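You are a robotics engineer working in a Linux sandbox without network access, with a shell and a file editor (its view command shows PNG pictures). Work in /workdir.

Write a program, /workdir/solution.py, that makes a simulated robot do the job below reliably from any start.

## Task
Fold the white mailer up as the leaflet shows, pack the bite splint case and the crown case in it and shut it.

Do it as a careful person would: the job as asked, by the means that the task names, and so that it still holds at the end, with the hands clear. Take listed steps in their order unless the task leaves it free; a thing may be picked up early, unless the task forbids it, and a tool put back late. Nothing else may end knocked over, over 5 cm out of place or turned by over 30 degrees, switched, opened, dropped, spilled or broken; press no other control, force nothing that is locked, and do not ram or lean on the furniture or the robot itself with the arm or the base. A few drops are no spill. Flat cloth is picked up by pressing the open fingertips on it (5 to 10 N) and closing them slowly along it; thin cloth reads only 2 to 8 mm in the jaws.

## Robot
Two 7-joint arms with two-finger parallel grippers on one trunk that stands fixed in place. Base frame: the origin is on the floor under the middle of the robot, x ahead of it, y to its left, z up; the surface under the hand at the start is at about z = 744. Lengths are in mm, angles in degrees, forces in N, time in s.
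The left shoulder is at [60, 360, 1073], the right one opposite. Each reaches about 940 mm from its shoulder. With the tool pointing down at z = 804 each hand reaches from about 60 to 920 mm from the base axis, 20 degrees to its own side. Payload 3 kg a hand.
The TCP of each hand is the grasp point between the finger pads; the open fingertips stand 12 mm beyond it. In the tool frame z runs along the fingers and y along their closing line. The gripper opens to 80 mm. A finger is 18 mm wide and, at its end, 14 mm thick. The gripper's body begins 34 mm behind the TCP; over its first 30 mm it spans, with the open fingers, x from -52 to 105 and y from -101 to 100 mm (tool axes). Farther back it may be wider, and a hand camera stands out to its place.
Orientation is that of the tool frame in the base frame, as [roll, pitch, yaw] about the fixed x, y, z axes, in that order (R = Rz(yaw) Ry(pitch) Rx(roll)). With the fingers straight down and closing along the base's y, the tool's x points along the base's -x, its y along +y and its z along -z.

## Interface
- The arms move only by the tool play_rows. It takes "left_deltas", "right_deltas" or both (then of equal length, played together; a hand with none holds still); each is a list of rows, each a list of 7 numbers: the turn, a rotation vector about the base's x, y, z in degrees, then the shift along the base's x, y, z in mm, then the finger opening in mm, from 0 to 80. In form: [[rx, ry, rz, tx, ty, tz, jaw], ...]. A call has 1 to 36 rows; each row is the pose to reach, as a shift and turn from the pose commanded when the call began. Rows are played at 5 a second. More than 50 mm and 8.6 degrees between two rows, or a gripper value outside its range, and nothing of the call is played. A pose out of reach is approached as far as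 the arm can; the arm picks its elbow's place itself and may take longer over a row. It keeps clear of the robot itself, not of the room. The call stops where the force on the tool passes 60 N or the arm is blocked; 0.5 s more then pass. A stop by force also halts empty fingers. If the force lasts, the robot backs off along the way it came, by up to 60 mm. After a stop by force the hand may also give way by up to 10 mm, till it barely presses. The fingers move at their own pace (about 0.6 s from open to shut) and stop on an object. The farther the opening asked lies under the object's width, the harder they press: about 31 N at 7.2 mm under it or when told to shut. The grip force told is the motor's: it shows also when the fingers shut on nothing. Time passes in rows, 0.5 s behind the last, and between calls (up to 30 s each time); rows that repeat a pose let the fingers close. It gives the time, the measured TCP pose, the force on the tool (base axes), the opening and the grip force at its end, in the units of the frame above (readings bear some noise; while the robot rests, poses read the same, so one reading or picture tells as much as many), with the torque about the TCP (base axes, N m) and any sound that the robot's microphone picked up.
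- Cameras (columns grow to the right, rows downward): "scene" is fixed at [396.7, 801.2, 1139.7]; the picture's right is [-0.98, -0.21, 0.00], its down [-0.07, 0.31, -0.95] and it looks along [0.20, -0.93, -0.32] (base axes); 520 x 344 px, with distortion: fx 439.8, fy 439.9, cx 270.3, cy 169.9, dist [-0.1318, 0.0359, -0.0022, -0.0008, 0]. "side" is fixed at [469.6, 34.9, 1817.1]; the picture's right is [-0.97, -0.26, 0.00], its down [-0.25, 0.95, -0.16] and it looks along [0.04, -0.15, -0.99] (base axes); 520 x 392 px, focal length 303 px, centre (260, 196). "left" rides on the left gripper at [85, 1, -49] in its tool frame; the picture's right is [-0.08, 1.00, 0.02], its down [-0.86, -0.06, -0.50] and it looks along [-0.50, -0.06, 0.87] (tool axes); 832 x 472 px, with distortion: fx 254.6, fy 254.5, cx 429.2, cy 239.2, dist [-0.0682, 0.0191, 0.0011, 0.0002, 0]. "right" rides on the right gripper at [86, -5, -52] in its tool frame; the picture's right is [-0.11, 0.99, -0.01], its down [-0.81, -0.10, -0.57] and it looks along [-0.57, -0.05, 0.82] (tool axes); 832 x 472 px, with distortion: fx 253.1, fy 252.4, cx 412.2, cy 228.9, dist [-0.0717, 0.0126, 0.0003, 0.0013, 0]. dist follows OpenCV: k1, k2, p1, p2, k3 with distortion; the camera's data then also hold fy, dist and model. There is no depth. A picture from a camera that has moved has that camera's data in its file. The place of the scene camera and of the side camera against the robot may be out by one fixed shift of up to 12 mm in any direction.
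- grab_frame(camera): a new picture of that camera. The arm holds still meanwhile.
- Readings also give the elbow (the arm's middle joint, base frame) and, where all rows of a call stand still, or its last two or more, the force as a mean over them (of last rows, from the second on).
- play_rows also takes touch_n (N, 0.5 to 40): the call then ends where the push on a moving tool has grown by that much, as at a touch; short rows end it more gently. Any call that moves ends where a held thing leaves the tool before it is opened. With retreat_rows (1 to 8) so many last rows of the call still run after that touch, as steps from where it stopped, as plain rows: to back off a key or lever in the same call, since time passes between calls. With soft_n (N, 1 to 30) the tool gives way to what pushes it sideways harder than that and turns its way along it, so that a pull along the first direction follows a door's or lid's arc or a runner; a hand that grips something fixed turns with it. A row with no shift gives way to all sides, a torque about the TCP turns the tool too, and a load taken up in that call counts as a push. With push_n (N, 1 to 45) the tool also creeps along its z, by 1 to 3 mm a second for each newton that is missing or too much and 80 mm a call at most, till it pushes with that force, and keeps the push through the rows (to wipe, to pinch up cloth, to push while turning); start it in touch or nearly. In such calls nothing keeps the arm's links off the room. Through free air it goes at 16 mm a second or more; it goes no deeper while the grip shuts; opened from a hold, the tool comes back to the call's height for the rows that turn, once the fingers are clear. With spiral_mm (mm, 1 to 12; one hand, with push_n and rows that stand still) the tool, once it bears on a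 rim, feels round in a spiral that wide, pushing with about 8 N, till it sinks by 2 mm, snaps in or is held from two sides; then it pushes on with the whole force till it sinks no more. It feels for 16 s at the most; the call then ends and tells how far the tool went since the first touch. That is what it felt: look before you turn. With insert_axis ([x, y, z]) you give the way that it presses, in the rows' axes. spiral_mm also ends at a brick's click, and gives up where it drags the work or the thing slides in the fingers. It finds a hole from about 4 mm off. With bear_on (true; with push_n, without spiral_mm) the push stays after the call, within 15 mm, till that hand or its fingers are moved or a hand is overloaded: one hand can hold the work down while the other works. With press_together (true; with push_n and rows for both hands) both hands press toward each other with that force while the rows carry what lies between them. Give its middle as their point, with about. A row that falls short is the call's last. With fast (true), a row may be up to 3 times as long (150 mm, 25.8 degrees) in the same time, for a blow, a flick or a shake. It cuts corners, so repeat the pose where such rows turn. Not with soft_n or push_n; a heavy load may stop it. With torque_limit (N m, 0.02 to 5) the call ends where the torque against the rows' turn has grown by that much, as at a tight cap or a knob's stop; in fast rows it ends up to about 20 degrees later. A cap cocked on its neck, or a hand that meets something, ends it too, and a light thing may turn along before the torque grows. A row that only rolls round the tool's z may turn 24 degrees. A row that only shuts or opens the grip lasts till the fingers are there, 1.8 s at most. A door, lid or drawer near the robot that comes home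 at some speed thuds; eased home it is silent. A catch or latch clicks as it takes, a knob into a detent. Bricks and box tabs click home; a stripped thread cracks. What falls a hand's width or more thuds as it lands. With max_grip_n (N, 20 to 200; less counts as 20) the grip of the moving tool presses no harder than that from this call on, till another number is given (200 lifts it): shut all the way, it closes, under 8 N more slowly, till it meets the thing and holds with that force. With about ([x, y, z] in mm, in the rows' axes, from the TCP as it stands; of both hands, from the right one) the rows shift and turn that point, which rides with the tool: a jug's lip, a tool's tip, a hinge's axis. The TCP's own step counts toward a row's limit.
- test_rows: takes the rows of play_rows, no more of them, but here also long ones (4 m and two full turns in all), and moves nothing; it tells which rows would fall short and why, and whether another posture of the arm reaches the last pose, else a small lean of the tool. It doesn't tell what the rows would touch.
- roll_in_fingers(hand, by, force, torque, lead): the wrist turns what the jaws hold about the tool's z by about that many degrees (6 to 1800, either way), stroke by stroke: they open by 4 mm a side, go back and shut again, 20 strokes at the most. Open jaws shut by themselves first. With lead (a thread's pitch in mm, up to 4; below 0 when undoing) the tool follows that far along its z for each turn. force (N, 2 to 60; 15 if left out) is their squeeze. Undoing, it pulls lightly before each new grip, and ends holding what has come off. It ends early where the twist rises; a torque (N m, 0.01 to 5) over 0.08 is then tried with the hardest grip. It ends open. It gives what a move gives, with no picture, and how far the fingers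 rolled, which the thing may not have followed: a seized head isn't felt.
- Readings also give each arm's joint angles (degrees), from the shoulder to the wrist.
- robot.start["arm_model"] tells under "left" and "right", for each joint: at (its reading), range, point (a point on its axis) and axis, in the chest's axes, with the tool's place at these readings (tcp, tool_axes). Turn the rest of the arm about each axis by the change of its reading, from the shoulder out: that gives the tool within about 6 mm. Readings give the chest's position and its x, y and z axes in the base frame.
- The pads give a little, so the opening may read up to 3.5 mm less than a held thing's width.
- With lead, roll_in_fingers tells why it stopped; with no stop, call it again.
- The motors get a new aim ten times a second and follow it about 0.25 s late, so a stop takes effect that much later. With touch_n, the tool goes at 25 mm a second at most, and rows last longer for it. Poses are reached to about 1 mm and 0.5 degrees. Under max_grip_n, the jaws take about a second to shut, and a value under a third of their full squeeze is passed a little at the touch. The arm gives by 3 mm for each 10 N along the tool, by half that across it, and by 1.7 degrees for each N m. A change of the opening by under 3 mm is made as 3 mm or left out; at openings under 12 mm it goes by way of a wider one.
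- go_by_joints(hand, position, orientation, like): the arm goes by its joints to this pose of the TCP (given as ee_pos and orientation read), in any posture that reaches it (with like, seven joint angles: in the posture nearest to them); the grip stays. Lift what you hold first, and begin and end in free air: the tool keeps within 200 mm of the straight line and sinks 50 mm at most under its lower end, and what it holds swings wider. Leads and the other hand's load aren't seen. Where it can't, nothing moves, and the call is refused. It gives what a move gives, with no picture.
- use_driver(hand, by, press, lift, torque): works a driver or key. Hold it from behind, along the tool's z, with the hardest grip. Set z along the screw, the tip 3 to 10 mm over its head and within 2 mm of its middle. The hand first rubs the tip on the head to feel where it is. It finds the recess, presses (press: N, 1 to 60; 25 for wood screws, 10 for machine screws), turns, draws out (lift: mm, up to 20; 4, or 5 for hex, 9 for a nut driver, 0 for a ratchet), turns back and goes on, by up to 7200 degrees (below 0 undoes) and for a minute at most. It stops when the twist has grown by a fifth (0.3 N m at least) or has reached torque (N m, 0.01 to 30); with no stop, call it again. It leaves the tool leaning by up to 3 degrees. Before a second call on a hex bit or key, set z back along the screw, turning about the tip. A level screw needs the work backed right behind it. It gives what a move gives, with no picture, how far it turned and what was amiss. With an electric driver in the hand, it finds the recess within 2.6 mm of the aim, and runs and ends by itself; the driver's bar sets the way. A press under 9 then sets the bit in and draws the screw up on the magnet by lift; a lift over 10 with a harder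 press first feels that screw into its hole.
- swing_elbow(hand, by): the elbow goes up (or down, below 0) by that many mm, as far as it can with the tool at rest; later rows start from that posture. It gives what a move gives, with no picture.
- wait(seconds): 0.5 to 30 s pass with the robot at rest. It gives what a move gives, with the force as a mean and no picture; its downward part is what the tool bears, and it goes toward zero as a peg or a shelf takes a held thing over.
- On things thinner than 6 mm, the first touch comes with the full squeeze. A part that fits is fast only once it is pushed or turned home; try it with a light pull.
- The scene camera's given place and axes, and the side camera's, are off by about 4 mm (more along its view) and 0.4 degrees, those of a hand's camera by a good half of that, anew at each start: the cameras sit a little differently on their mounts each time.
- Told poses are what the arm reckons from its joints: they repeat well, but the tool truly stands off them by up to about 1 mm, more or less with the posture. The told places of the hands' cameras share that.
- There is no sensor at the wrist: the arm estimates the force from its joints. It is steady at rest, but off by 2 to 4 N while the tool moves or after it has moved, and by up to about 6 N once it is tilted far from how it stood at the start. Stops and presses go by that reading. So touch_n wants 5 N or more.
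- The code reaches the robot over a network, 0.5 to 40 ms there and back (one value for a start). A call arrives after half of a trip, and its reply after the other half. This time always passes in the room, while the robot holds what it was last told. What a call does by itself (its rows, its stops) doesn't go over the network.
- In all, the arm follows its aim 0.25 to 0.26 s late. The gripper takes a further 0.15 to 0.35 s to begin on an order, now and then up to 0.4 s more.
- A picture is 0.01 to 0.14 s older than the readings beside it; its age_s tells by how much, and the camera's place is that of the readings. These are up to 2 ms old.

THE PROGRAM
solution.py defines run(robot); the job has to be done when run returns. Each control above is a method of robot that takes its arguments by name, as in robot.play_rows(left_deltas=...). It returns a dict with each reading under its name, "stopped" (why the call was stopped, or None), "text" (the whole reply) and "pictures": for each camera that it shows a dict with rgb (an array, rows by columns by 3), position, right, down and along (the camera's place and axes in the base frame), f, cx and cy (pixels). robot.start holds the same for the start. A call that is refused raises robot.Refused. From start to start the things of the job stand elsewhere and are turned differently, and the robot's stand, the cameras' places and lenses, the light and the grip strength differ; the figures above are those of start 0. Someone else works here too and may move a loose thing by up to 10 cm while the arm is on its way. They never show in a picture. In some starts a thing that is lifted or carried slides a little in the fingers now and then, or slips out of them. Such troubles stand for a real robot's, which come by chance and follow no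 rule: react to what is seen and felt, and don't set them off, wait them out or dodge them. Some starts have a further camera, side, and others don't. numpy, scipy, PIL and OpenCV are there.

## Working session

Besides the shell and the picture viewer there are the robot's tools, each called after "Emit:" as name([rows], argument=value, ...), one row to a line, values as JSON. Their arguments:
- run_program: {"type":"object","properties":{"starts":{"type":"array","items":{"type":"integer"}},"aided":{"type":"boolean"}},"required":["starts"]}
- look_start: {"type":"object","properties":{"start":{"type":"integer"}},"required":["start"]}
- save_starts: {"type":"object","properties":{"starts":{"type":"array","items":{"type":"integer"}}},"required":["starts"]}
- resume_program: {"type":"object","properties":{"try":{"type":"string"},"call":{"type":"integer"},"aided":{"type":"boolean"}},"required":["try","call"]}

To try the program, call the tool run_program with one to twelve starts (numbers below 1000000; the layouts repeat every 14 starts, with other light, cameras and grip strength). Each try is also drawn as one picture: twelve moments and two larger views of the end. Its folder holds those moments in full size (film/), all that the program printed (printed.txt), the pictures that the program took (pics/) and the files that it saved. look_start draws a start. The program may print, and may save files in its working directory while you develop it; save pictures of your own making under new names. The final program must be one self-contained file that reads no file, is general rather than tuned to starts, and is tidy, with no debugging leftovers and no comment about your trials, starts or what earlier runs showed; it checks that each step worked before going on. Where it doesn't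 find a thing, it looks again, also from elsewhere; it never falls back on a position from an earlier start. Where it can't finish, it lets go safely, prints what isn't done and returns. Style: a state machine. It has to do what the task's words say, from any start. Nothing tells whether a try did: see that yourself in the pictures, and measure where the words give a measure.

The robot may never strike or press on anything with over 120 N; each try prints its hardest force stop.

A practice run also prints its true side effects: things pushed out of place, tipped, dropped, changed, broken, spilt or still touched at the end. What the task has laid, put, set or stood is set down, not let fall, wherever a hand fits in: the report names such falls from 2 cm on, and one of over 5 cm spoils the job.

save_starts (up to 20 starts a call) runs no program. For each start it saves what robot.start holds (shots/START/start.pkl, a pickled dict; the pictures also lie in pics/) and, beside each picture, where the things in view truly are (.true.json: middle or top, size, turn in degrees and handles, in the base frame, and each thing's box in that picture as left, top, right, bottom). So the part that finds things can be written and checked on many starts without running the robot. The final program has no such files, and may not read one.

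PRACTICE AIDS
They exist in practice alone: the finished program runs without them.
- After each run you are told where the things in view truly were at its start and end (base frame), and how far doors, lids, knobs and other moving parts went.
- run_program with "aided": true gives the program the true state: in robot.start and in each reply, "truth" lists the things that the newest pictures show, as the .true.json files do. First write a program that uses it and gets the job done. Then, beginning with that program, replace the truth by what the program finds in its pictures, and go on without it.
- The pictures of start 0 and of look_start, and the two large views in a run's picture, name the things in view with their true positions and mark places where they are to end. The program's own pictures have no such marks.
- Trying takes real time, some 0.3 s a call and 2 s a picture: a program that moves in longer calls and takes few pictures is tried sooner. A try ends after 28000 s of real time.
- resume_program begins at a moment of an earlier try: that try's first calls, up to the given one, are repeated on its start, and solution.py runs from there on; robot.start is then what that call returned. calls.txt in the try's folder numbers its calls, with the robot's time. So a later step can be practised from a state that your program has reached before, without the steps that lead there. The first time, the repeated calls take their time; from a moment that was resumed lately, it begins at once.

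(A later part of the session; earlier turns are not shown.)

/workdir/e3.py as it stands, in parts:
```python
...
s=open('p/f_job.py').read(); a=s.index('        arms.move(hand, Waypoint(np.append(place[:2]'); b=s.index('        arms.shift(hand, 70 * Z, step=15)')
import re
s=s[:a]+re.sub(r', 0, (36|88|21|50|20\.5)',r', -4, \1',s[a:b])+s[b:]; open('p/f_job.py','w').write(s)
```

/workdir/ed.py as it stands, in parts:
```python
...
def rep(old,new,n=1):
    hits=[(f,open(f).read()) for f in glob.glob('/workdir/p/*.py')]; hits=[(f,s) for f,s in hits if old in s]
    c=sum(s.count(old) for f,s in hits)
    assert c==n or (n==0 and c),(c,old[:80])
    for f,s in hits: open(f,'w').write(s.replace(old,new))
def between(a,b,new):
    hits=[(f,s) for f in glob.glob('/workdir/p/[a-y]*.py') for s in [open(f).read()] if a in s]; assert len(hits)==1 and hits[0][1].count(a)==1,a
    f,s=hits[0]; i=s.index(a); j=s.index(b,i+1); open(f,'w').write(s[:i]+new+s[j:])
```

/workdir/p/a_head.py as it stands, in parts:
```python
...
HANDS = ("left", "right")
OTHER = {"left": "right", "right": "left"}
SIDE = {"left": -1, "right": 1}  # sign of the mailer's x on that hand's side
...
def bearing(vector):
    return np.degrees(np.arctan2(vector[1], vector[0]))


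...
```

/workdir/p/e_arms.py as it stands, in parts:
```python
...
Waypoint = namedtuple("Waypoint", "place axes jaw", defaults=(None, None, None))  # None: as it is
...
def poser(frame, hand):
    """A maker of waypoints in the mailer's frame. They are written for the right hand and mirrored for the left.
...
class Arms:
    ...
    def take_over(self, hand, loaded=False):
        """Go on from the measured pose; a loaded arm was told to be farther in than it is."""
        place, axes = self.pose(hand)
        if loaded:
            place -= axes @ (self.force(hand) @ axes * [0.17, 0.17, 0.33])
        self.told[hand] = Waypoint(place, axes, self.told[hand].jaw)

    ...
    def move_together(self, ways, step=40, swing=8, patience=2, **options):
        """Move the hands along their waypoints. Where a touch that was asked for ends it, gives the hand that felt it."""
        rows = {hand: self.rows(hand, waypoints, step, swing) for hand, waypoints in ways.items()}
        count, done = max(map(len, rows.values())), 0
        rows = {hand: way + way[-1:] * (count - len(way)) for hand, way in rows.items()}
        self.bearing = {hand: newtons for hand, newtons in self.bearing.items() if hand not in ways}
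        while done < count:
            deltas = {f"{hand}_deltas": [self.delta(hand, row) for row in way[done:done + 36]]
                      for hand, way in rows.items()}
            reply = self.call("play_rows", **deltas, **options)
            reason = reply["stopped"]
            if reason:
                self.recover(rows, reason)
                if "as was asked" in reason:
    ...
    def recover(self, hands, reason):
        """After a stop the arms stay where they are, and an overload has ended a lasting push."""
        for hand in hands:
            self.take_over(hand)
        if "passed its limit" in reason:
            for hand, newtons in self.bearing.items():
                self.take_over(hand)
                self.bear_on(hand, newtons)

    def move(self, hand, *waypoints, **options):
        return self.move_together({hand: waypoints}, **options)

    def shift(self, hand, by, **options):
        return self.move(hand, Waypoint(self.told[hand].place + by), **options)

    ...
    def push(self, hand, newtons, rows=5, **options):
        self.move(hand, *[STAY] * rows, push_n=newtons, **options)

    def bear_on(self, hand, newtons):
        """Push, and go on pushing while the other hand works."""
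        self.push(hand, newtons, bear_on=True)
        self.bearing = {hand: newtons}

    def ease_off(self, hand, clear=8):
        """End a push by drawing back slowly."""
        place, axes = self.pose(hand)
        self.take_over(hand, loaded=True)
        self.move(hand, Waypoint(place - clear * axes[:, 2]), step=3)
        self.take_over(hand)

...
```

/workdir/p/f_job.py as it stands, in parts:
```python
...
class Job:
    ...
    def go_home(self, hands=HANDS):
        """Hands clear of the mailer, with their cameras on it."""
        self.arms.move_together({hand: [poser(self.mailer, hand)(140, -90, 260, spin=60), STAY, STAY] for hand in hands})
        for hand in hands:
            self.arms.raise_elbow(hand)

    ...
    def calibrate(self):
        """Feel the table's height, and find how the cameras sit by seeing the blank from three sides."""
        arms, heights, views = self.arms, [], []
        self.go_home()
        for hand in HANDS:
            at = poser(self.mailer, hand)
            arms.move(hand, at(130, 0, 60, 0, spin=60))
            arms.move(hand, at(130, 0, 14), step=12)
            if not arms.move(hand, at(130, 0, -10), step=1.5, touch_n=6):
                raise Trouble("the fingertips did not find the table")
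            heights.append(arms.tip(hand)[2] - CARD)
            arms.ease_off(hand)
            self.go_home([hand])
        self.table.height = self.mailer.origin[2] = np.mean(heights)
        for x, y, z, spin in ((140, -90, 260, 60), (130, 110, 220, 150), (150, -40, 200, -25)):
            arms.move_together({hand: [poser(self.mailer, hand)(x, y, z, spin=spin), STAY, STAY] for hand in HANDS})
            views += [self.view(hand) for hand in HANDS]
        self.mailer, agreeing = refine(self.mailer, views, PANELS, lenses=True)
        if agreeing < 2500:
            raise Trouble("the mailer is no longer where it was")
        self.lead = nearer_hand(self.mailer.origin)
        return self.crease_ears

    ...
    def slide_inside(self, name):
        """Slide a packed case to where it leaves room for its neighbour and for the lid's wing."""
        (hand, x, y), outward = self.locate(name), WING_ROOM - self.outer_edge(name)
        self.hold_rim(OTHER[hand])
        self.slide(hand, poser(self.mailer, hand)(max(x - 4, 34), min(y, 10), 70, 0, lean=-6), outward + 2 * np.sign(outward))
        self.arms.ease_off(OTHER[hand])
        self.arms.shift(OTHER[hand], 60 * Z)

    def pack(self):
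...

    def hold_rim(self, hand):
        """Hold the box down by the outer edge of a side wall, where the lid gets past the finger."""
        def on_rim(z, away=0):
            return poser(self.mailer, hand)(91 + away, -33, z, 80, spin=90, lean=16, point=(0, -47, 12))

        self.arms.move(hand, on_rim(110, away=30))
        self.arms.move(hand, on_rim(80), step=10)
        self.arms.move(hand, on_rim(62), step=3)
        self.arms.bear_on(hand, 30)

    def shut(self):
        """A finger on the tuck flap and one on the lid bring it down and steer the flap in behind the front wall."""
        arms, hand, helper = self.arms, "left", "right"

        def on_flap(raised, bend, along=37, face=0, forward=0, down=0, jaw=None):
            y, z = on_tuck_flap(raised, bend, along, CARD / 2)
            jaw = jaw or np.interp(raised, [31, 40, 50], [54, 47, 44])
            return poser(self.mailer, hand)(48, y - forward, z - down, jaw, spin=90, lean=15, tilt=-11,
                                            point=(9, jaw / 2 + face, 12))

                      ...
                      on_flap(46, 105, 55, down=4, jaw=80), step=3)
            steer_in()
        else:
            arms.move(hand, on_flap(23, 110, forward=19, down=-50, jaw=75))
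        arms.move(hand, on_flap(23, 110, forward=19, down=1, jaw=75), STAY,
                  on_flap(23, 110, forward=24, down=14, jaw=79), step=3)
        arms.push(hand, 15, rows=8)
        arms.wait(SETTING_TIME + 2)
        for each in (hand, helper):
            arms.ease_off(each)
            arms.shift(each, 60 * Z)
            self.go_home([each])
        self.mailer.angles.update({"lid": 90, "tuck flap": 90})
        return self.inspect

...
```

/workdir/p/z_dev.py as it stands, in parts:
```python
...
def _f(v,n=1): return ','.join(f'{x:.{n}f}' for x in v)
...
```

```bash
cd /workdir && cat p/z_dev.py && cat add1.py | head -40 && cat ed.py
```

```text
# ======== development layer (not part of the final program)
import pickle as _pk, sys as _sys, json as _js, builtins as _bi, traceback as _tb
_log=open('log.txt','w'); _tr=open('trace.txt','w'); D=dict(truth={},n=0,job=None,pic=0,fresh=set())
def print(*a,both=True):
    s=' '.join(map(str,a))+'\n'; _tr.write(s); _tr.flush()
    if both: _log.write(s); _log.flush()
SH={'front wall':'F','back wall':'B','lid':'lid','tuck flap':'tuck','left lid wing':'Lw','right lid wing':'Rw','left front ear':'LFe','right front ear':'RFe','left back ear':'LBe','right back ear':'RBe','left outer wall':'Lo','left wall top':'Lt','left inner wall':'Li','right outer wall':'Ro','right wall top':'Rt','right inner wall':'Ri'}
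def _f(v,n=1): return ','.join(f'{x:.{n}f}' for x in v)
def _angles():
    T=D['truth']; return ' '.join(f"{v}={T['white mailer '+k]['now']:.0f}" for k,v in SH.items() if 'white mailer '+k in D['fresh'] and abs(T['white mailer '+k]['now'])>1.5 and (abs(T['white mailer '+k]['now']-90)>1.5 or v in('lid','tuck','Lw','Rw')))
def _err():
    M=D['job'].mailer; m=D['truth'].get('white mailer')
    if M is None or m is None or 'white mailer' not in D['fresh']: return ''
    return f"@{_f(M.from_base(np.array(m['centre']))-[0,0,1.5])} y{wrap(m['yaw']-M.yaw):.1f}"+(f" TILT{m['tilt']}" if m['tilt'] else '')
def _wrap(cls,name):
    def deco(f):
        old=getattr(cls,name)
        def new(s,*a,**k): return f(old,s,*a,**k)
        new.__name__=name; setattr(cls,name,new)
    return deco
@_wrap(Arms,'call')
def _(old,s,control,**k):
    r=old(s,control,**k); D['n']+=1
    if r.get('truth'): D['truth'].update({t['name']:t for t in r['truth']}); D['fresh']={t['name'] for t in r['truth']}
    K=tuple(h+x for h in HANDS for x in ('_ee_pos','_orientation','_contact_force','_mean force','_still pressing','_torque','_width','_finger_force','_joint angles','_elbow',' joints allow'))+('time_s','chest','stops so far')
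    if control!='grab_frame':
        fr=_sys._getframe()
        while fr and not isinstance(fr.f_locals.get('self'),Job): fr=fr.f_back
        where=f'{fr.f_code.co_name}:{fr.f_lineno}' if fr else '?'
        for l in r['text'].split('\n'):
            if l and not l.startswith(K): print('  NOTE',D['n'],where,l[:170],both='touch_n' not in k or 'reach' in l or 'held' in l)
        M=D['job'].mailer
        if M: print(' ',D['n'],where,*[f"|{h[0]} {_f(M.from_base(s.tip(h)))} F {_f(s.force(h)@M.axes,0)} w{s.width(h):.1f} e{_f(np.array(s.reading[h+'_elbow'])[1:]*[-SIDE[h],1],0)} j{_f(np.array(s.reading[h+'_joint angles'])[[0,2]],0)}" for h in HANDS if h+'_deltas' in k or k.get('hand')==h or control=='wait' and k['seconds']>1 or np.linalg.norm(s.force(h))>8],'|',_angles(),_err(),both=False)
    return r
@_wrap(Job,'view')
def _(old,s,hand):
    r=s.arms.call('grab_frame',camera=hand); p=r['pictures'][hand]; M=s.mailer
    _pk.dump(dict(p={**p,'rgb':cv2.imencode('.png',np.asarray(p['rgb']))[1]},hand=hand,pose=s.arms.pose(hand),cor=dict(s.corrections),truth=dict(D['truth']),fresh=D['fresh'],state=D.get('state'),M=M and (M.origin,M.yaw,M.angles)),open(f"v{D['n']:03d}.pkl",'wb'))
    return View(p,hand,s.arms.pose(hand),s.corrections,s.colour_levels)
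_refine=refine
def refine(*a,**k):
    r=_refine(*a,**k); D['agree']=r[1]; return r
@_wrap(Job,'look')
def _(old,s,*a,**k):
    M=s.mailer
    try: return old(s,*a,**k)
    finally: print('  look',D['n'],'moved',_f(M.from_base(s.mailer.origin)[:2]),f'{wrap(s.mailer.yaw-M.yaw):.1f}','L',D.get('agree'),_err(),_angles())
@_wrap(Job,'measure')
def _(old,s,v,panel,*a):
    r=old(s,v,panel,*a); t=D['truth'].get('white mailer '+panel.replace('wing','lid wing')); print('  measure',panel,r,t and t['now'],both=bool(not t or abs(r-t['now'])>5)); return r
@_wrap(Job,'likeliest')
def _(old,s,views,P,shapes):
    r=old(s,views,P,shapes)
    print('  shape',P[0],r,[int(sum(v.misfit(Mailer(s.mailer.origin,s.mailer.yaw,s.mailer.angles|dict(zip(P,a))),s.table) for v in views)) for a in shapes.values()],_angles(),both=r not in('flat','rolled')); return r
_find_case=find_case
def find_case(name,*a):
    c=_find_case(name,*a); t=D['truth'].get(name)
    if c and t: print('  case',name[:5],'err',_f(c.place[:2]-t['centre'][:2]),f"y{wrap(c.yaw-t['yaw'],90):.0f}",_f(np.array([c.length,c.width])-t['size'][:2]),both=bool(np.linalg.norm(c.place[:2]-t['centre'][:2])>5))
    else: print('  case',name[:5],c and _f(c.place),both=not c)
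    return c
_plan=plan_layout
def plan_layout(*a):
    p=_plan(*a); print('  plan',f'{p.cost:.0f}',_f(p.poses[-1].origin,0),'from',_f(p.poses[0].origin,0),round(p.poses[0].yaw),_err(),{k[:5]:_f(v[:2],0) for k,v in p.parking.items()}); return p
class _Stop(Exception): pass
def _state(old,s):
    D['state']=old.__name__; M=s.mailer
    print('==',old.__name__,'call',D['n'],f"t{s.arms.reading['time_s']:.0f}")
    _pk.dump(dict(state=old.__name__,n=D['n'],M=M and (M.origin.tolist(),float(M.yaw),M.angles),cor={h:v.tolist() for h,v in s.corrections.items()},table=s.table and (float(s.table.height),s.table.outline.tolist()),told={h:(t.place.tolist(),t.axes.tolist(),float(t.jaw)) for h,t in s.arms.told.items()},cases={k:(c.place.tolist(),*map(float,c[1:])) for k,c in s.cases.items()},extra={k:v for k,v in vars(s).items() if isinstance(v,(str,int,float))}),open(f"s{D['n']:03d}.pkl",'wb'))
    if old.__name__==STOP: raise _Stop
    return old(s)
for _n in 'survey arrange calibrate crease_ears raise_front_wall raise_back_wall roll_first_side roll_second_side pack crease_wings crease_tuck_flap shut inspect'.split():
    if hasattr(Job,_n): _wrap(Job,_n)(_state)
def run(robot):
    j=D['job']=Job(robot)
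    if robot.start.get('truth'): D['truth']={t['name']:t for t in robot.start['truth']}
    if RESUME:
        R=RESUME; D['n']=R['n']; j.mailer=R['M'] and Mailer(*R['M']); j.corrections.update({h:np.array(v) for h,v in R['cor'].items()})
        if R['table']: j.table=Table.__new__(Table); j.table.height=R['table'][0]; j.table.outline=np.array(R['table'][1])
        j.arms.told={h:Waypoint(np.array(t[0]),np.array(t[1]),t[2]) for h,t in R['told'].items()}
        j.cases={k:Case(np.array(c[0]),*c[1:]) for k,c in R['cases'].items()}; vars(j).update(R['extra'])
        def first(): del j.survey; return getattr(j,R['state'])
        j.survey=first
    try: j.run()
    except _Stop: pass
    except Exception: print(_tb.format_exc())
    M=j.mailer; T=D['truth']
    if M: print('END',f"t{j.arms.reading['time_s']:.0f}",_angles(),*[f"{n[:5]} {_f(M.from_base(np.array(T[n]['centre'])),0)} y{wrap(T[n]['yaw']-M.yaw,90):.0f}" for n in CASES if n in T])
def rep(s,h,tag):
    T=D['truth']; o,t,i=[T[f'white mailer {h} {p}']['now'] for p in SIDE_FLAP]
    a=np.radians(np.cumsum([o,t,i])); L=np.array([63,6.9,63])
    print(tag,'w',s.arms.width(h),'g',s.arms.reading[h+'_finger_force'],'F',_f(s.arms.force(h)@s.mailer.axes,0),'o,t,i',o,t,i,'xb %.2f zb %.2f'%(88.3+L@np.cos(a),1.5+L@np.sin(a)),'T',_f(np.array(s.arms.reading[h+'_torque'])@s.mailer.axes,2),'tip',_f(s.mailer.from_base(s.arms.tip(h))),'z',_f(np.degrees(s.arms.pose(h)[1][:,2]@s.mailer.axes)[:2]),'clicks',s.arms.clicks)
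    if s.arms.clicks: raise _Stop
def test(s):
    h=HAND; A=s.arms; A.take_over(h,loaded=True); A.told[h]=A.told[h]._replace(jaw=A.width(h)); A.bearing={OTHER[h]:30}
    at=poser(s.mailer,h)
    def st(j,f,n=11,**k): A.move(h,Waypoint(jaw=j),*[STAY]*n,push_n=f,**k); rep(s,h,f'{j},{f}')
    A.move(h, at(86, -4, 26, 0), *[STAY] * 20, step=9); rep(s,h,'sq')
    A.jaws(h,15); A.jaws(h,11.2)
    BODY(s,h,A,at,st)
Job.test=test
import glob
def rep(old,new,n=1):
    hits=[(f,open(f).read()) for f in glob.glob('/workdir/p/*.py')]; hits=[(f,s) for f,s in hits if old in s]
    c=sum(s.count(old) for f,s in hits)
    assert c==n or (n==0 and c),(c,old[:80])
    for f,s in hits: open(f,'w').write(s.replace(old,new))
def between(a,b,new):
    hits=[(f,s) for f in glob.glob('/workdir/p/[a-y]*.py') for s in [open(f).read()] if a in s]; assert len(hits)==1 and hits[0][1].count(a)==1,a
    f,s=hits[0]; i=s.index(a); j=s.index(b,i+1); open(f,'w').write(s[:i]+new+s[j:])
```

```bash
cd /workdir && ./ts 462 496 066_start55; echo; ./ts 448 480 066_start52; cat tr
```

```text
462 stand_aside:1326 | tuck=47 Lw=96 Rw=96 Lt=93 Li=86 Ri=88 @-1.0,2.1,-0.8 y0.5
== shut call 462 t1041
look 467 moved -1.4,1.7 0.0 L 1840 @0.5,0.4,-0.8 y0.5 tuck=47 Lw=96 Rw=96 Lt=93 Li=86 Ri=88
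468 hold_rim:1360 |r 120.7,-80.3,109.4 F -1,-1,0 w79.9 | tuck=47 Lw=96 Rw=96 Lt=93 Ri=88 @0.5,0.4,-0.8 y0.5
469 hold_rim:1361 |r 90.4,-81.0,79.2 F -2,-1,-0 w79.9 | tuck=47 Rw=96 Lt=93 Ri=88 @0.5,0.4,-0.8 y0.5
470 hold_rim:1362 |r 90.1,-79.6,64.5 F -0,-2,5 w79.9 | tuck=47 Rw=96 Lt=93 Ri=88 @0.5,0.4,-0.8 y0.5
471 hold_rim:1363 |r 87.1,-76.2,62.2 F 2,-3,29 w79.5 | tuck=47 Rw=96 Lt=93 Ri=88 @-1.5,3.4,-0.8 y0.5
look 473 moved -2.2,3.4 0.8 L 885 @-0.3,0.0,-0.8 y-0.4 tuck=47 Rw=96 Lt=93 Ri=88
474 shut:1385 |l -150.7,0.5,260.1 F 1,-1,0 w44.0 |r 88.1,-80.0,62.1 F 1,-3,30 w79.5 | tuck=47 Lw=96 Rw=96 Ri=88 @-0.3,0.0,-0.8 y-0.4
475 shut:1388 |l -39.4,62.0,259.2 F 1,-1,-1 w44.0 |r 88.0,-80.0,62.1 F 0,-3,30 w79.9 | tuck=47 Lw=96 Rw=96 Ri=88 @-0.3,0.0,-0.8 y-0.4
476 shut:1389 |l -39.7,21.2,175.2 F -0,0,3 w44.0 |r 88.0,-79.9,62.1 F 1,-3,29 w79.9 | lid=12 tuck=84 Lw=96 Rw=96 Lt=93 Li=86 Ri=88 @-0.3,0.0,-0.8 y-0.4
477 shut:1389 |l -39.6,-14.0,140.2 F 0,1,5 w44.0 |r 87.9,-79.8,62.1 F 1,-2,29 w79.9 | lid=36 tuck=91 Lw=96 Rw=96 Lt=93 Li=86 Ri=88 @-0.3,1.0,-0.8 y-0.4
478 shut:1391 |l -39.7,-17.0,107.8 F -0,-3,5 w47.4 |r 87.6,-79.1,62.0 F -1,0,30 w79.9 | lid=53 tuck=102 Lw=96 Rw=96 Lt=93 Li=86 Ri=88 @0.7,5.0,-0.8 y-2.4
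479 shut:1391 |l -39.0,-18.0,78.8 F -0,-2,6 w54.0 |r 87.4,-78.6,62.0 F 0,1,30 w79.9 | lid=75 tuck=84 Lw=96 Rw=96 Lt=93 Li=86 @2.7,10.0,-0.8 y-5.4
480 shut:1399 |l -39.9,-32.0,66.2 F 2,2,3 w78.1 |r 87.3,-78.6,61.9 F -0,0,31 w79.9 | lid=84 tuck=58 Lw=96 Rw=96 Lt=93 Li=86 @2.7,10.0,-0.8 y-5.4
481 shut:1401 |l -38.1,-29.4,61.8 F -4,-2,14 w77.7 |r 87.4,-78.7,62.0 F 0,1,30 w79.9 | lid=87 tuck=46 Lw=96 Rw=96 Lt=93 Li=86 @3.7,11.0,-0.8 y-6.4
482 shut:1402 |l -38.0,-29.0,61.7 F -3,-3,14 w77.7 |r 87.6,-78.6,61.9 F 1,1,30 w79.9 | lid=87 tuck=44 Lw=96 Rw=96 Lt=93 Li=86 @3.7,11.0,-0.8 y-6.4
483 shut:1404 |l -39.8,-32.7,68.1 F 0,-0,1 w78.1 |r 87.5,-78.6,61.9 F 1,-0,31 w79.9 | lid=82 tuck=46 Lw=96 Rw=96 Lt=93 Li=86 @3.7,11.0,-0.8 y-6.4
484 shut:1405 |l -39.7,-32.8,127.8 F 0,0,1 w77.7 |r 87.5,-78.6,61.9 F 1,1,29 w79.9 | lid=54 tuck=49 Lw=96 Rw=96 Lt=93 Ri=88 @3.7,11.0,-0.8 y-6.4
486 shut:1404 |r 90.8,-85.8,64.8 F -3,-0,1 w79.9 | lid=54 tuck=49 Lw=96 Rw=96 Ri=88 @6.7,5.0,-0.8 y-6.4
487 shut:1405 |r 91.2,-86.2,123.1 F -2,0,-2 w79.9 | lid=54 tuck=49 Lw=96 Rw=96 Lt=93 Ri=88 @6.7,5.0,-0.8 y-6.4
== inspect call 488 t1102
489 inspect:1412 |l -140.4,-89.9,260.2 F 1,-0,1 w77.7 |r 140.6,-90.1,259.5 F -1,1,-0 w79.9 | lid=54 tuck=49 Lw=96 Rw=96 Lt=93 Li=86 Ri=88 @6.7,5.0,-0.8 y-6
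look 492 moved 6.5,4.5 -6.8 L 1285 @0.1,0.5,-0.8 y0.4 lid=54 tuck=49 Lw=96 Rw=96 Lt=93 Li=86 Ri=88
493 inspect:1414 |l -149.7,-50.1,189.6 F 1,-2,-0 w77.7 |r 150.3,-50.0,189.8 F -3,-1,-1 w79.9 | lid=54 tuck=49 Lw=96 Rw=96 Lt=93 Li=86 Ri=88 @0.1,0.5,-0.8 
shape lid sprung [3142, 2059, 659, 2353] lid=54 tuck=49 Lw=96 Rw=96 Lt=93 Li=86 Ri=88
== shut call 495 t1115
look 498 moved 0.2,-0.8 -0.1 L 1315 @-0.0,1.4,-0.8 y0.5 lid=54 tuck=49 Lw=96 Rw=96 Lt=93 Li=86 Ri=88

448 stand_aside:1325 |r 271.3,-20.6,216.5 F -2,-2,1 w24.4 | Lw=94 Rw=95 Lt=93 Li=86 @-1.0,2.3,-0.3 y-0.0
== shut call 448 t992
look 451 moved -0.7,2.4 -0.1 L 1855 @-0.3,-0.1,-0.3 y0.1 tuck=47 Lw=94 Rw=95 Lt=93 Li=86
452 hold_rim:1360 |r 121.0,-79.8,110.0 F -1,-3,2 w79.9 | tuck=47 Lw=94 Rw=95 Lt=93 @-0.3,-0.1,-0.3 y0.1
453 hold_rim:1361 |r 90.1,-80.1,80.1 F -2,-2,2 w79.9 | tuck=47 Rw=95 Lt=93 @-0.3,-0.1,-0.3 y0.1
454 hold_rim:1362 |r 89.9,-78.9,64.6 F -1,-2,7 w79.9 | tuck=47 Rw=95 Lt=93 @-0.3,-0.1,-0.3 y0.1
455 hold_rim:1363 |r 86.4,-75.7,62.4 F 0,-3,30 w79.9 | tuck=47 Rw=95 Lt=93 @-3.3,2.9,-0.3 y0.1
look 457 moved -2.9,3.6 0.7 L 860 @-0.4,-0.7,-0.3 y-0.6 tuck=47 Rw=95 Lt=93
458 shut:1385 |l -149.8,0.1,260.2 F -2,-0,-1 w44.0 |r 87.8,-80.0,62.3 F 1,-3,30 w79.9 | tuck=47 Lw=94 Rw=95 @-0.4,0.3,-0.3 y-0.6
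459 shut:1388 |l -38.3,61.5,259.4 F -1,1,1 w44.0 |r 87.7,-79.7,62.1 F -0,-3,30 w79.9 | tuck=47 Lw=94 Rw=95 @-0.4,0.3,-0.3 y-0.6
460 shut:1389 |l -39.3,20.7,175.9 F -0,2,4 w44.0 |r 87.7,-79.6,62.1 F 0,-3,30 w79.9 | lid=11 tuck=84 Lw=94 Rw=95 Lt=93 Li=86 @-0.4,0.3,-0.3 y-0.6
461 shut:1389 |l -39.2,-14.7,139.5 F -2,-1,5 w44.0 |r 87.6,-79.6,62.1 F -0,-2,30 w79.9 | lid=36 tuck=91 Lw=94 Rw=95 Lt=93 Li=86 @-0.4,0.3,-0.3 y-0.6
462 shut:1391 |l -39.3,-16.1,108.0 F -2,-2,5 w47.4 |r 87.2,-78.4,61.9 F 2,0,30 w79.9 | lid=52 tuck=95 Lw=94 Rw=95 Lt=93 Li=87 @2.6,8.3,-0.3 y-5.6
463 shut:1391 |l -38.9,-17.4,78.3 F -2,-2,4 w54.0 |r 86.9,-78.3,61.8 F 0,0,31 w79.9 | lid=76 tuck=69 Lw=94 Rw=95 Lt=93 Li=87 @4.7,14.3,-0.3 y-8.6
464 shut:1399 |l -39.1,-32.2,66.6 F -0,1,2 w79.2 |r 86.8,-79.0,61.8 F -0,-1,31 w79.9 | lid=83 tuck=54 Lw=94 Rw=95 Lt=93 Li=87 @3.7,12.3,-0.3 y-8.6
465 shut:1401 |l -37.0,-29.1,61.0 F -5,-2,15 w79.2 |r 87.0,-78.8,61.8 F 0,-1,31 w79.9 | lid=87 tuck=40 Lw=94 Rw=95 Lt=93 Li=87 @5.7,14.2,-0.3 y-9.6
466 shut:1402 |l -36.8,-28.9,60.9 F -5,-2,14 w79.5 |r 87.1,-78.8,61.8 F 1,-1,31 w79.9 | lid=87 tuck=39 Lw=94 Rw=95 Lt=93 Li=87 @5.7,14.2,-0.3 y-9.6
467 shut:1404 |l -39.5,-32.4,67.5 F 0,1,0 w79.2 |r 87.0,-78.9,61.8 F 1,-1,31 w79.9 | lid=83 tuck=43 Lw=94 Rw=95 Lt=93 Li=87 @4.7,13.3,-0.3 y-8.6
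468 shut:1405 |l -39.2,-33.0,126.9 F -0,1,-0 w79.2 |r 86.9,-78.9,61.8 F 0,-1,32 w79.9 | lid=54 tuck=46 Lw=94 Rw=95 Lt=93 @4.7,13.3,-0.3 y-8.6
470 shut:1404 |r 91.3,-85.7,65.7 F -2,-2,1 w79.9 | lid=54 tuck=46 Lw=94 Rw=95 @8.6,8.2,-0.3 y-9.6
471 shut:1405 |r 92.5,-85.8,125.1 F -1,-1,2 w79.9 | lid=54 tuck=46 Lw=94 Rw=95 Lt=93 @8.6,8.2,-0.3 y-9.6
== inspect call 472 t1050
473 inspect:1412 |l -140.1,-90.0,259.6 F -1,1,1 w79.2 |r 140.8,-89.8,259.7 F -0,-1,0 w79.9 | lid=54 tuck=46 Lw=94 Rw=95 Lt=93 @8.6,8.2,-0.3 y-9.6
look 476 moved 8.2,8.1 -9.1 L 1445 @0.4,0.1,-0.3 y-0.5 lid=54 tuck=46 Lw=94 Rw=95 Lt=93
477 inspect:1414 |l -149.5,-49.7,190.0 F -0,-1,-0 w79.2 |r 150.1,-49.9,190.2 F -2,-2,1 w79.9 | lid=54 tuck=46 Lw=94 Rw=95 Lt=93 Li=87 @0.4,0.1,-0.3 y-0.5
shape lid sprung [2791, 1896, 570, 1969] lid=54 tuck=46 Lw=94 Rw=95 Lt=93 Li=87
== shut call 479 t1062
look 482 moved -0.1,-0.6 -0.4 L 1365 @0.5,0.7,-0.3 y-0.0 lid=54 tuck=46 Lw=94 Rw=95 Lt=93 Li=87
#!/bin/bash
# tr FROM TO [run]
d=$(ls -d /workdir/runs/${3}* | sort | tail -1)
awk -v a=$1 -v b=$2 '$1 ~ /^[0-9]+$/ {n=$1} n>=a && n<=b' $d/trace.txt | sed -E 's/ [LR][FB]e=9[2-6]//g' | cut -c1-190
```

```bash
cd /workdir && for r in runs/06[56]*; do echo $r $(grep -c "== shut" $r/log.txt) $(grep -m1 "== shut" $r/log.txt); done; cat p/b_model.py | sed -n 1,60p
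```

```text
runs/065_start42 1 == shut call 444 t985
runs/065_start43 1 == shut call 520 t1111
runs/065_start44 1 == shut call 478 t1041
runs/065_start45 1 == shut call 456 t1018
runs/065_start46 1 == shut call 459 t1018
runs/065_start47 1 == shut call 456 t1014
runs/066_start48 1 == shut call 442 t977
runs/066_start49 1 == shut call 457 t997
runs/066_start50 0
runs/066_start51 1 == shut call 444 t1003
runs/066_start52 5 == shut call 448 t992
runs/066_start53 1 == shut call 504 t1088
runs/066_start54 1 == shut call 501 t1100
runs/066_start55 6 == shut call 462 t1041
# ---------------------------------------------------------------- the mailer

CARD = 3.0  # thickness; the creases lie in the card's middle plane


def cutting_pattern():
    """name: (parent panel, point on the crease, crease direction, corners when flat)."""
    def both_halves(half):
        return half + [(-x, y) for x, y in reversed(half)]

    panels = {
        "floor": (None, None, None, both_halves([(88.3, -56.5), (88.3, 56.5)])),
        "front wall": ("floor", (0, -56.5), -X, both_halves([(85, -119.3), (85, -56.5)])),
        "back wall": ("floor", (0, 56.5), X, both_halves([(85, 56.5), (85, 119.3)])),
        "lid": ("back wall", (0, 119.3), X, both_halves([(77, 119.3), (77, 229.1)])),
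        "tuck flap": ("lid", (0, 229.1), X, both_halves([(71.5, 229.1), (71.5, 266), (65.5, 278.5), (53, 284.5)])),
    }
    ear = [(85, 59.5), (136, 59.5), (136, 102), (112, 116), (85, 118)]
    wing = [(77, 121.5), (95, 127.5), (114, 145), (129.5, 168), (129.5, 203), (77, 222)]
    tabbed = [(158.2, -53), (218.5, -50.5), (218.5, -40), (221.2, -39), (221.2, -20), (218.5, -19)]
    for hand, s in SIDE.items():
        for name, parent, corners in (
                ("outer wall", "floor", [(88.3, -57), (151.3, -57), (151.3, 57), (88.3, 57)]),
                ("wall top", f"{hand} outer wall", [(151.3, -53), (158.2, -53), (158.2, 53), (151.3, 53)]),
                ("inner wall", f"{hand} wall top", tabbed + [(x, -y) for x, y in reversed(tabbed)]),
                ("front ear", "front wall", [(x, -y) for x, y in reversed(ear)]),
                ("back ear", "back wall", ear),
                ("wing", "lid", wing)):
            panels[f"{hand} {name}"] = (parent, (s * corners[0][0], 0), -s * Y,
                                        [(s * x, y) for x, y in corners][::s])
    return panels


PANELS = cutting_pattern()
BLANK = np.array([(x, y, 0) for *_, corners in PANELS.values() for x, y in corners])


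class Mailer:
    """Where the mailer is believed to be, and how far each crease is bent."""

    def __init__(self, origin, yaw, angles=()):
        self.origin, self.yaw, self.angles = np.array(origin, float), yaw, dict(angles)

    @property
    def axes(self):
        return turn(Z, self.yaw)

    def to_base(self, points):
        return self.origin + np.asarray(points, float) @ self.axes.T

    def from_base(self, points):
        return (points - self.origin) @ self.axes

    def bent(self, panel, angle):
        return Mailer(self.origin, self.yaw, {**self.angles, panel: angle})

    def lies_flat(self, panel):
        return panel == "floor" or not self.angles.get(panel) and self.lies_flat(PANELS[panel][0])

    def folded(self, panel, flat_points, z=CARD / 2):
```

```bash
cd /workdir && cat > /tmp/e.py <<'E'
from ed import *
between("    def hold_rim(self, hand):","    def shut(self):",'''    def hold_rim(self, hand):
        """Hold the box down from the side with both fingertips on a wall's top, where the lid gets past them."""
        at = poser(self.mailer, hand)

        def on_rim(z, away=0):
            return at(86 + away, 0, z, 70, spin=-90, lean=75, point=(-9, 0, 12))

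        self.arms.move(hand, at(220, -40, 220, 70, spin=-45, lean=20), on_rim(110, away=50))
        self.arms.move(hand, on_rim(76), step=12)
        self.arms.move(hand, on_rim(64), step=3)
        self.arms.bear_on(hand, 30, insert_axis=[0, 0, -1])

    def let_rim_go(self, hand):
        self.arms.ease_off(hand, 0)
        self.arms.shift(hand, 15 * Z, step=5)
        self.arms.move(hand, Waypoint(self.arms.told[hand].place + self.mailer.axes @ [60 * SIDE[hand], 0, 30]),
                       poser(self.mailer, hand)(220, -40, 220, spin=-45, lean=20))

''')
rep('''    def bear_on(self, hand, newtons):
        """Push, and go on pushing while the other hand works."""
        self.push(hand, newtons, bear_on=True)
        self.bearing = {hand: newtons}
''','''    def bear_on(self, hand, newtons, **options):
        """Push, and go on pushing while the other hand works."""
        self.push(hand, newtons, bear_on=True, **options)
        self.bearing = {hand: dict(options, newtons=newtons)}
''')
rep("{hand: newtons for hand, newtons in self.bearing.items() if hand not in ways}","{hand: push for hand, push in self.bearing.items() if hand not in ways}")
rep('''            for hand, newtons in self.bearing.items():
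                self.take_over(hand)
                self.bear_on(hand, newtons)''','''            for hand, push in self.bearing.items():
                self.take_over(hand)
                self.bear_on(hand, **push)''')
rep('''        self.arms.ease_off(OTHER[hand])
        self.arms.shift(OTHER[hand], 60 * Z)
''','''        self.let_rim_go(OTHER[hand])
''')
rep('''        for each in (hand, helper):
            arms.ease_off(each)
            arms.shift(each, 60 * Z)
            self.go_home([each])
''','''        arms.ease_off(hand)
        arms.shift(hand, 60 * Z)
        self.let_rim_go(helper)
''')
E
python /tmp/e.py && ./mk resume=066_start52:448
```

```text
(no output)
```

Emit:
resume_program(try="066_start52", call=448, aided=true)

```text
start 52: the program ran to its end; ended at 1225 s after 100 calls; force stops 1, the hardest at 60 N; side effects: none; picture: runs/072_start52/film.png
truly, at the start (base frame, mm): white mailer middle [600.0, 163.0, 750.0], turned -69.0 degrees; bite splint case middle [626.0, 500.0, 759.0], turned -177.0 degrees; white mailer inside top [604.0, 164.0, 751.0], turned -69.0 degrees; crown case middle [677.0, -132.0, 757.0], turned -135.0 degrees; white mailer right inner wall middle [669.0, -14.0, 750.0], turned to 0.0 degrees (shut 90.0, open 0.0); white mailer right wall top middle [657.0, 18.0, 750.0], turned to 0.0 degrees (shut 90.0, open 0.0); white mailer right outer wall middle [644.0, 51.0, 750.0], turned to -0.0 degrees (shut 90.0, open 0.0); white mailer right front ear middle [560.0, 29.0, 750.0], turned to -0.0 degrees (shut 90.0, open 0.0); white mailer right back ear middle [721.0, 92.0, 750.0], turned to 0.0 degrees (shut 90.0, open 0.0); white mailer right lid wing middle [800.0, 133.0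, 750.0], turned to 0.0 degrees (shut 90.0, open 0.0); white mailer front wall middle [519.0, 131.0, 750.0], turned to 0.0 degrees (shut 90.0, open 0.0); white mailer back wall middle [682.0, 195.0, 750.0], turned to -0.0 degrees (shut 90.0, open 0.0); white mailer left inner wall middle [531.0, 339.0, 750.0], turned to 0.0 degrees (shut 90.0, open 0.0); white mailer left front ear middle [480.0, 233.0, 750.0], turned to -0.0 degrees (shut 90.0, open 0.0); white mailer left wall top middle [544.0, 307.0, 750.0], turned to 0.0 degrees (shut 90.0, open 0.0); white mailer lid middle [763.0, 226.0, 750.0], turned to -0.0 degrees (shut 90.0, open 0.0)
truly, at the end (base frame, mm): white mailer middle [568.0, 2.0, 750.0], turned -91.0 degrees; bite splint case middle [568.0, 37.0, 762.0], turned 178.0 degrees; white mailer inside top [572.0, 2.0, 751.0], turned -91.0 degrees; crown case middle [566.0, -20.0, 760.0], turned 179.0 degrees; white mailer right wall top middle [566.0, -83.0, 812.0], turned to 94.0 degrees (shut 90.0, open 0.0); white mailer left wall top middle [569.0, 87.0, 813.0], turned to 92.7 degrees (shut 90.0, open 0.0); white mailer right front ear middle [534.0, -82.0, 780.0], turned to 89.5 degrees (shut 90.0, open 0.0); white mailer left front ear middle [538.0, 88.0, 780.0], turned to 89.5 degrees (shut 90.0, open 0.0); white mailer right lid wing middle [567.0, -73.0, 788.0], turned to 95.1 degrees (shut 90.0, open 0.0); white mailer left lid wing middle [570.0, 77.0, 788.0], turned to 94.5 degrees (shut 90.0, open 0.0); white mailer right outer wall middle [566.0, -86.0, 781.0], turned to 89.6 degrees (shut 90.0, open 0.0); white mailer left outer wall middle [570.0, 91.0, 781.0], turned to 89.6 degrees (shut 90.0, open 0.0); white mailer right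 inner wall middle [566.0, -79.0, 781.0], turned to 85.3 degrees (shut 90.0, open 0.0); white mailer left inner wall middle [569.0, 83.0, 781.0], turned to 86.6 degrees (shut 90.0, open 0.0); white mailer right back ear middle [597.0, -84.0, 779.0], turned to 89.5 degrees (shut 90.0, open 0.0); white mailer left back ear middle [600.0, 86.0, 779.0], turned to 89.5 degrees (shut 90.0, open 0.0)
truly, parts that move: white mailer right inner wall turns from 90 (shut) to 0 (open) degrees: 0 at the start, 0 to 133.9 on the way, 85.3 at the end; white mailer right wall top turns from 90 (shut) to 0 (open) degrees: 0 at the start, -0.4 to 95 on the way, 94 at the end; white mailer right outer wall turns from 90 (shut) to 0 (open) degrees: -0 at the start, -0 to 90.5 on the way, 89.6 at the end; white mailer right front ear turns from 90 (shut) to 0 (open) degrees: -0 at the start, -0 to 160.3 on the way, 89.5 at the end; white mailer right back ear turns from 90 (shut) to 0 (open) degrees: 0 at the start, 0 to 159.4 on the way, 89.5 at the end; white mailer right lid wing turns from 90 (shut) to 0 (open) degrees: 0 at the start, 0 to 160.1 on the way, 95.1 at the end; white mailer front wall turns from 90 (shut) to 0 (open) degrees: 0 at the start, -0.1 to 92.5 on the way, 89.5 at the end; white mailer back wall turns from 90 (shut) to 0 (open) degrees: -0 at the start, -0 to 91.2 on the way, 90.9 at the end
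```

```bash
cd /workdir && ./tr 448 490 | sed -E 's/ (Lw|Rw|Lt|Li|Ri)=[0-9]+//g' | cut -c1-200
```

```text
  449 go_home:756 |l -139.9,-90.4,260.1 F -2,-0,-0 w15.9 e347,1399 j18,6 |r 139.5,-89.8,260.2 F -1,-2,0 w24.4 e323,1396 j8,23 | tuck=47 @-1.0,2.3,-0.3 y-0.0
  look 451 moved -0.9,2.3 -0.2 L 1830 @-0.1,0.1,-0.3 y0.1 tuck=47
  452 hold_rim:1360 |r 133.4,0.6,119.0 F -5,-5,2 w70.3 e374,1303 j-11,20 | tuck=47 @-0.1,0.1,-0.3 y0.1
  453 hold_rim:1361 |r 83.8,-0.0,84.2 F -5,-4,4 w70.3 e358,1275 j-6,22 | tuck=47 @-0.1,0.1,-0.3 y0.1
  454 hold_rim:1362 |r 83.4,0.8,74.4 F -4,-5,7 w70.3 e358,1268 j-6,22 | tuck=47 @-0.1,0.1,-0.3 y0.1
  455 hold_rim:1363 |r 82.0,1.6,73.8 F -6,-4,30 w70.3 e359,1264 j-6,22 | tuck=47 @-0.1,0.1,-0.3 y0.1
  456 go_home:756 |l -139.9,-90.0,260.1 F -0,-1,2 w15.9 e346,1399 j18,6 |r 82.0,1.6,73.8 F -6,-4,30 w70.3 e359,1264 j-6,22 | tuck=47 @-0.1,0.1,-0.3 y0.1
  look 457 moved -0.5,-0.2 0.2 L 840 @0.4,0.3,-0.3 y-0.1 tuck=47
  458 shut:1391 |l -150.8,0.2,260.4 F -0,0,-0 w44.0 e343,1394 j20,-3 |r 82.1,1.1,73.8 F -7,-6,31 w70.3 e359,1264 j-6,22 | tuck=47 Rt=92 @0.4,0.3,-0.3 y-0.1
  459 shut:1394 |l -39.8,61.3,259.3 F -1,1,0 w44.0 e300,1367 j24,1 |r 81.2,1.1,73.5 F -7,-5,30 w70.3 e359,1263 j-6,22 | tuck=47 Rt=95 @0.4,0.3,-0.3 y-0.1
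  460 shut:1395 |l -40.2,20.2,175.6 F -0,3,2 w44.0 e291,1360 j24,4 |r 81.4,1.3,73.5 F -6,-4,31 w70.3 e359,1263 j-6,22 | lid=12 tuck=83 Rt=95 @0.4,0.3,-0.3 y-0.1
  461 shut:1395 |l -40.1,-14.2,139.8 F -1,-2,5 w44.0 e287,1359 j24,6 |r 81.6,1.3,73.5 F -6,-4,30 w70.3 e359,1264 j-6,22 | lid=36 tuck=91 Rt=95 @0.4,0.3,-0.3 y-0.1
  462 shut:1397 |l -40.3,-17.5,107.0 F -1,-3,4 w47.4 e280,1347 j23,8 |r 82.9,1.9,73.3 F -4,-3,31 w70.7 e359,1264 j-6,22 | lid=53 tuck=100 Rt=95 @2.4,5.3,-0.3 y-
  463 shut:1397 |l -39.5,-18.1,79.2 F -2,-3,5 w54.0 e274,1333 j21,10 |r 83.3,2.2,73.2 F -4,-3,30 w70.7 e359,1264 j-6,22 | lid=75 tuck=86 Rt=95 @3.4,9.3,-0.3 y-5.1
  464 shut:1405 |l -39.4,-32.8,66.9 F -1,2,4 w79.2 e270,1331 j22,11 |r 82.5,1.7,73.0 F -5,-3,30 w70.7 e359,1264 j-6,22 | lid=82 tuck=57 Rt=95 @2.4,7.3,-0.3 y-4.1
  465 shut:1407 |l -38.2,-30.6,61.2 F -5,-3,14 w79.2 e267,1326 j22,12 |r 82.9,2.0,73.0 F -5,-4,31 w70.3 e359,1264 j-6,22 | lid=87 tuck=45 Rt=95 @3.4,8.3,-0.3 y-5.1
  466 shut:1408 |l -38.2,-30.5,61.1 F -4,-3,13 w79.2 e267,1326 j22,12 |r 82.9,2.0,73.0 F -5,-4,31 w70.3 e359,1264 j-6,22 | lid=87 tuck=43 Rt=95 @3.4,8.3,-0.3 y-5.1
  467 shut:1409 |l -40.5,-34.1,67.6 F 1,2,0 w79.2 e271,1332 j22,12 |r 82.0,2.0,73.0 F -6,-4,31 w70.3 e359,1263 j-6,22 | lid=82 tuck=45 Rt=95 @3.4,7.3,-0.3 y-4.1
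  468 shut:1410 |l -39.5,-33.5,127.9 F -1,1,0 w79.2 e285,1360 j25,7 |r 82.3,1.9,73.0 F -6,-4,31 w70.3 e359,1263 j-6,22 | lid=74 tuck=46 Rt=95 @3.4,7.3,-0.3 y-4.1
  469 let_rim_go:1366 |r 83.1,0.5,73.5 F -5,-2,16 w70.7 e359,1266 j-6,22 | lid=71 tuck=46 Rt=95 @3.4,6.3,-0.3 y-4.1
  470 let_rim_go:1367 |r 83.8,-0.7,82.8 F -6,-5,2 w70.3 e358,1274 j-6,22 | lid=55 tuck=46 Rt=94 @3.4,5.3,-0.3 y-3.1
  471 let_rim_go:1368 |r 221.3,-41.1,214.9 F -3,-3,1 w70.3 e337,1392 j-1,17 | lid=54 tuck=49 Rt=94 @2.4,6.3,-0.3 y-4.1
== inspect call 471 t1052
  472 inspect:1417 |l -39.7,-32.6,127.1 F -0,0,0 w79.2 e285,1360 j25,7 |r 220.9,-41.0,214.8 F -3,-3,1 w70.3 e337,1392 j-1,17 | lid=54 tuck=49 Rt=94 @2.4,6.3,-0.3 y-4.
  473 go_home:756 |l -139.0,-88.6,259.6 F -1,1,-1 w79.2 e355,1399 j27,-3 |r 140.4,-90.9,254.7 F -1,-2,1 w70.3 e324,1396 j9,22 | lid=54 tuck=49 Rt=94 @2.4,6.3,-0
  look 475 moved 2.7,6.0 -3.5 L 1160 @-0.3,0.3,-0.3 y-0.6 lid=54 tuck=49 Rt=94
  476 inspect:1419 |l -150.1,-50.8,190.7 F -1,1,-0 w79.2 e333,1386 j28,-14 |r 150.1,-49.8,190.3 F -2,-3,2 w70.3 e324,1386 j9,15 | lid=54 tuck=49 Rt=94 @-0.3,0.3
  shape lid sprung [3139, 2106, 680, 2325] lid=54 tuck=49 Rt=94
== shut call 478 t1067
  479 go_home:756 |l -139.9,-90.7,260.3 F -1,-0,-0 w79.2 e353,1398 j28,-5 |r 140.4,-90.4,260.3 F 0,-1,-0 w70.3 e324,1396 j10,21 | lid=54 tuck=49 Rt=94 @-0.3,0.3
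  look 481 moved -0.0,-0.6 -0.4 L 1275 @-0.3,0.9,-0.3 y-0.2 lid=54 tuck=49 Rt=94
  482 hold_rim:1360 |r 133.2,-0.7,118.4 F -5,-5,2 w70.3 e368,1309 j-9,18 | lid=54 tuck=49 Rt=94 @-0.3,0.9,-0.3 y-0.2
  483 hold_rim:1361 |r 83.4,-0.7,84.4 F -4,-5,2 w70.3 e351,1281 j-4,20 | lid=54 tuck=49 Rt=94 @-0.3,0.9,-0.3 y-0.2
  484 hold_rim:1362 |r 82.8,-0.2,73.9 F -5,-5,7 w70.3 e351,1273 j-4,20 | lid=54 tuck=49 Rt=94 @-0.3,0.9,-0.3 y-0.2
  485 hold_rim:1363 |r 80.5,0.5,73.0 F -4,-7,31 w70.7 e352,1269 j-4,20 | lid=54 tuck=49 Rt=95 @0.8,-0.0,-0.3 y0.8
  486 go_home:756 |l -140.6,-91.0,260.0 F 0,0,-1 w79.2 e353,1398 j28,-5 |r 80.5,0.5,73.0 F -4,-7,31 w70.7 e352,1269 j-4,20 | lid=54 tuck=49 Rt=95 @0.8,-0.0,-0.3 y0.8
  look 487 moved 0.5,-1.3 -0.2 L 595 @0.3,1.3,-0.3 y1.0 lid=54 tuck=49 Rt=95
  488 shut:1391 |l -150.5,1.0,260.8 F -2,0,0 w58.1 e340,1391 j28,-12 |r 80.0,2.1,72.9 F -4,-7,31 w70.7 e352,1269 j-4,20 | lid=54 tuck=49 Rt=95 @0.3,1.3,-0.3 y1.0
  489 shut:1399 |l -39.7,-59.0,172.7 F -2,1,1 w79.9 e298,1379 j36,-3 |r 80.0,2.1,72.9 F -4,-7,31 w70.7 e352,1269 j-4,20 | lid=54 tuck=49 Rt=95 @0.3,1.3,-0.3 y1.0
  490 shut:1400 |l -39.9,-11.2,104.9 F -0,-4,1 w79.9 e259,1340 j34,-2 |r 80.3,3.1,73.0 F -5,-4,30 w70.3 e352,1269 j-5,20 | lid=44 tuck=96 Rt=95 @1.3,1.4,-0.3 y
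```

```bash
cd /workdir && cat > /tmp/e.py <<'E'
from ed import *
rep("at(86 + away, 0, z, 70, spin=-90, lean=75, point=(-9, 0, 12))","at(86.5 + away, 0, z, 70, spin=-90, lean=82, point=(-9, 0, 12))")
rep("poser(self.mailer, hand)(48, y - forward","poser(self.mailer, hand)(-25, y - forward")
rep('''for h in HANDS if h+'_deltas' in k''','''+(f" T{_f(np.array(s.reading[h+'_torque'])@M.axes,1)}" if D.get('T') else '') for h in HANDS if h+'_deltas' in k''')
E
python /tmp/e.py && echo "D['T']=1" > addT.py && ./mk resume=066_start52:448 add=addT.py stop=inspect
```

```text
(no output)
```

Emit:
resume_program(try="066_start52", call=448, aided=true)

```text
start 52: the program ran to its end; ended at 1052 s after 23 calls; force stops 0; side effects: none; picture: runs/073_start52/film.png
truly, at the start (base frame, mm): white mailer middle [600.0, 163.0, 750.0], turned -69.0 degrees; bite splint case middle [626.0, 500.0, 759.0], turned -177.0 degrees; white mailer inside top [604.0, 164.0, 751.0], turned -69.0 degrees; crown case middle [677.0, -132.0, 757.0], turned -135.0 degrees; white mailer right inner wall middle [669.0, -14.0, 750.0], turned to 0.0 degrees (shut 90.0, open 0.0); white mailer right wall top middle [657.0, 18.0, 750.0], turned to 0.0 degrees (shut 90.0, open 0.0); white mailer right outer wall middle [644.0, 51.0, 750.0], turned to -0.0 degrees (shut 90.0, open 0.0); white mailer right front ear middle [560.0, 29.0, 750.0], turned to -0.0 degrees (shut 90.0, open 0.0); white mailer right back ear middle [721.0, 92.0, 750.0], turned to 0.0 degrees (shut 90.0, open 0.0); white mailer right lid wing middle [800.0, 133.0, 750.0], turned to 0.0 degrees (shut 90.0, open 0.0); white mailer front wall middle [519.0, 131.0, 750.0], turned to 0.0 degrees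 (shut 90.0, open 0.0); white mailer back wall middle [682.0, 195.0, 750.0], turned to -0.0 degrees (shut 90.0, open 0.0); white mailer left inner wall middle [531.0, 339.0, 750.0], turned to 0.0 degrees (shut 90.0, open 0.0); white mailer left front ear middle [480.0, 233.0, 750.0], turned to -0.0 degrees (shut 90.0, open 0.0); white mailer left wall top middle [544.0, 307.0, 750.0], turned to 0.0 degrees (shut 90.0, open 0.0); white mailer lid middle [763.0, 226.0, 750.0], turned to -0.0 degrees (shut 90.0, open 0.0)
truly, at the end (base frame, mm): white mailer middle [570.0, 32.0, 750.0], turned -90.0 degrees; bite splint case middle [567.0, 66.0, 762.0], turned 179.0 degrees; white mailer inside top [574.0, 32.0, 751.0], turned -90.0 degrees; crown case middle [568.0, 9.0, 760.0], turned 180.0 degrees; white mailer lid middle [571.0, 32.0, 810.0], turned to 91.4 degrees (shut 90.0, open 0.0); white mailer right wall top middle [570.0, -53.0, 813.0], turned to 90.6 degrees (shut 90.0, open 0.0); white mailer front wall middle [514.0, 32.0, 781.0], turned to 89.4 degrees (shut 90.0, open 0.0); white mailer tuck flap middle [517.0, 32.0, 780.0], turned to 88.1 degrees (shut 90.0, open 0.0); white mailer right lid wing middle [571.0, -43.0, 787.0], turned to 95.1 degrees (shut 90.0, open 0.0); white mailer right inner wall middle [570.0, -49.0, 782.0], turned to 88.8 degrees (shut 90.0, open 0.0); white mailer right outer wall middle [570.0, -57.0, 781.0], turned to 89.6 degrees (shut 90.0, open 0.0); white mailer left wall top middle [571.0, 117.0, 813.0], turned to 92.8 degrees (shut 90.0, open 0.0); white mailer back wall middle [626.0, 32.0, 781.0], turned to 90.9 degrees (shut 90.0, open 0.0); white mailer left lid wing middle [572.0, 107.0, 787.0], turned to 94.5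 degrees (shut 90.0, open 0.0); white mailer left inner wall middle [571.0, 113.0, 781.0], turned to 86.6 degrees (shut 90.0, open 0.0); white mailer left outer wall middle [571.0, 121.0, 781.0], turned to 89.6 degrees (shut 90.0, open 0.0)
truly, parts that move: white mailer right inner wall turns from 90 (shut) to 0 (open) degrees: 0 at the start, 0 to 90.7 on the way, 88.8 at the end; white mailer right wall top turns from 90 (shut) to 0 (open) degrees: 0 at the start, 0 to 91.7 on the way, 90.6 at the end; white mailer right outer wall turns from 90 (shut) to 0 (open) degrees: -0 at the start, -0 to 90.4 on the way, 89.6 at the end; white mailer right front ear turns from 90 (shut) to 0 (open) degrees: -0 at the start, -0 to -0 on the way, -0 at the end; white mailer right back ear turns from 90 (shut) to 0 (open) degrees: 0 at the start, 0 to 89.5 on the way, 89.5 at the end; white mailer right lid wing turns from 90 (shut) to 0 (open) degrees: 0 at the start, 0 to 95.1 on the way, 95.1 at the end; white mailer front wall turns from 90 (shut) to 0 (open) degrees: 0 at the start, 0 to 90 on the way, 89.4 at the end; white mailer back wall turns from 90 (shut) to 0 (open) degrees: -0 at the start, -0 to 91.2 on the way, 90.9 at the end
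```

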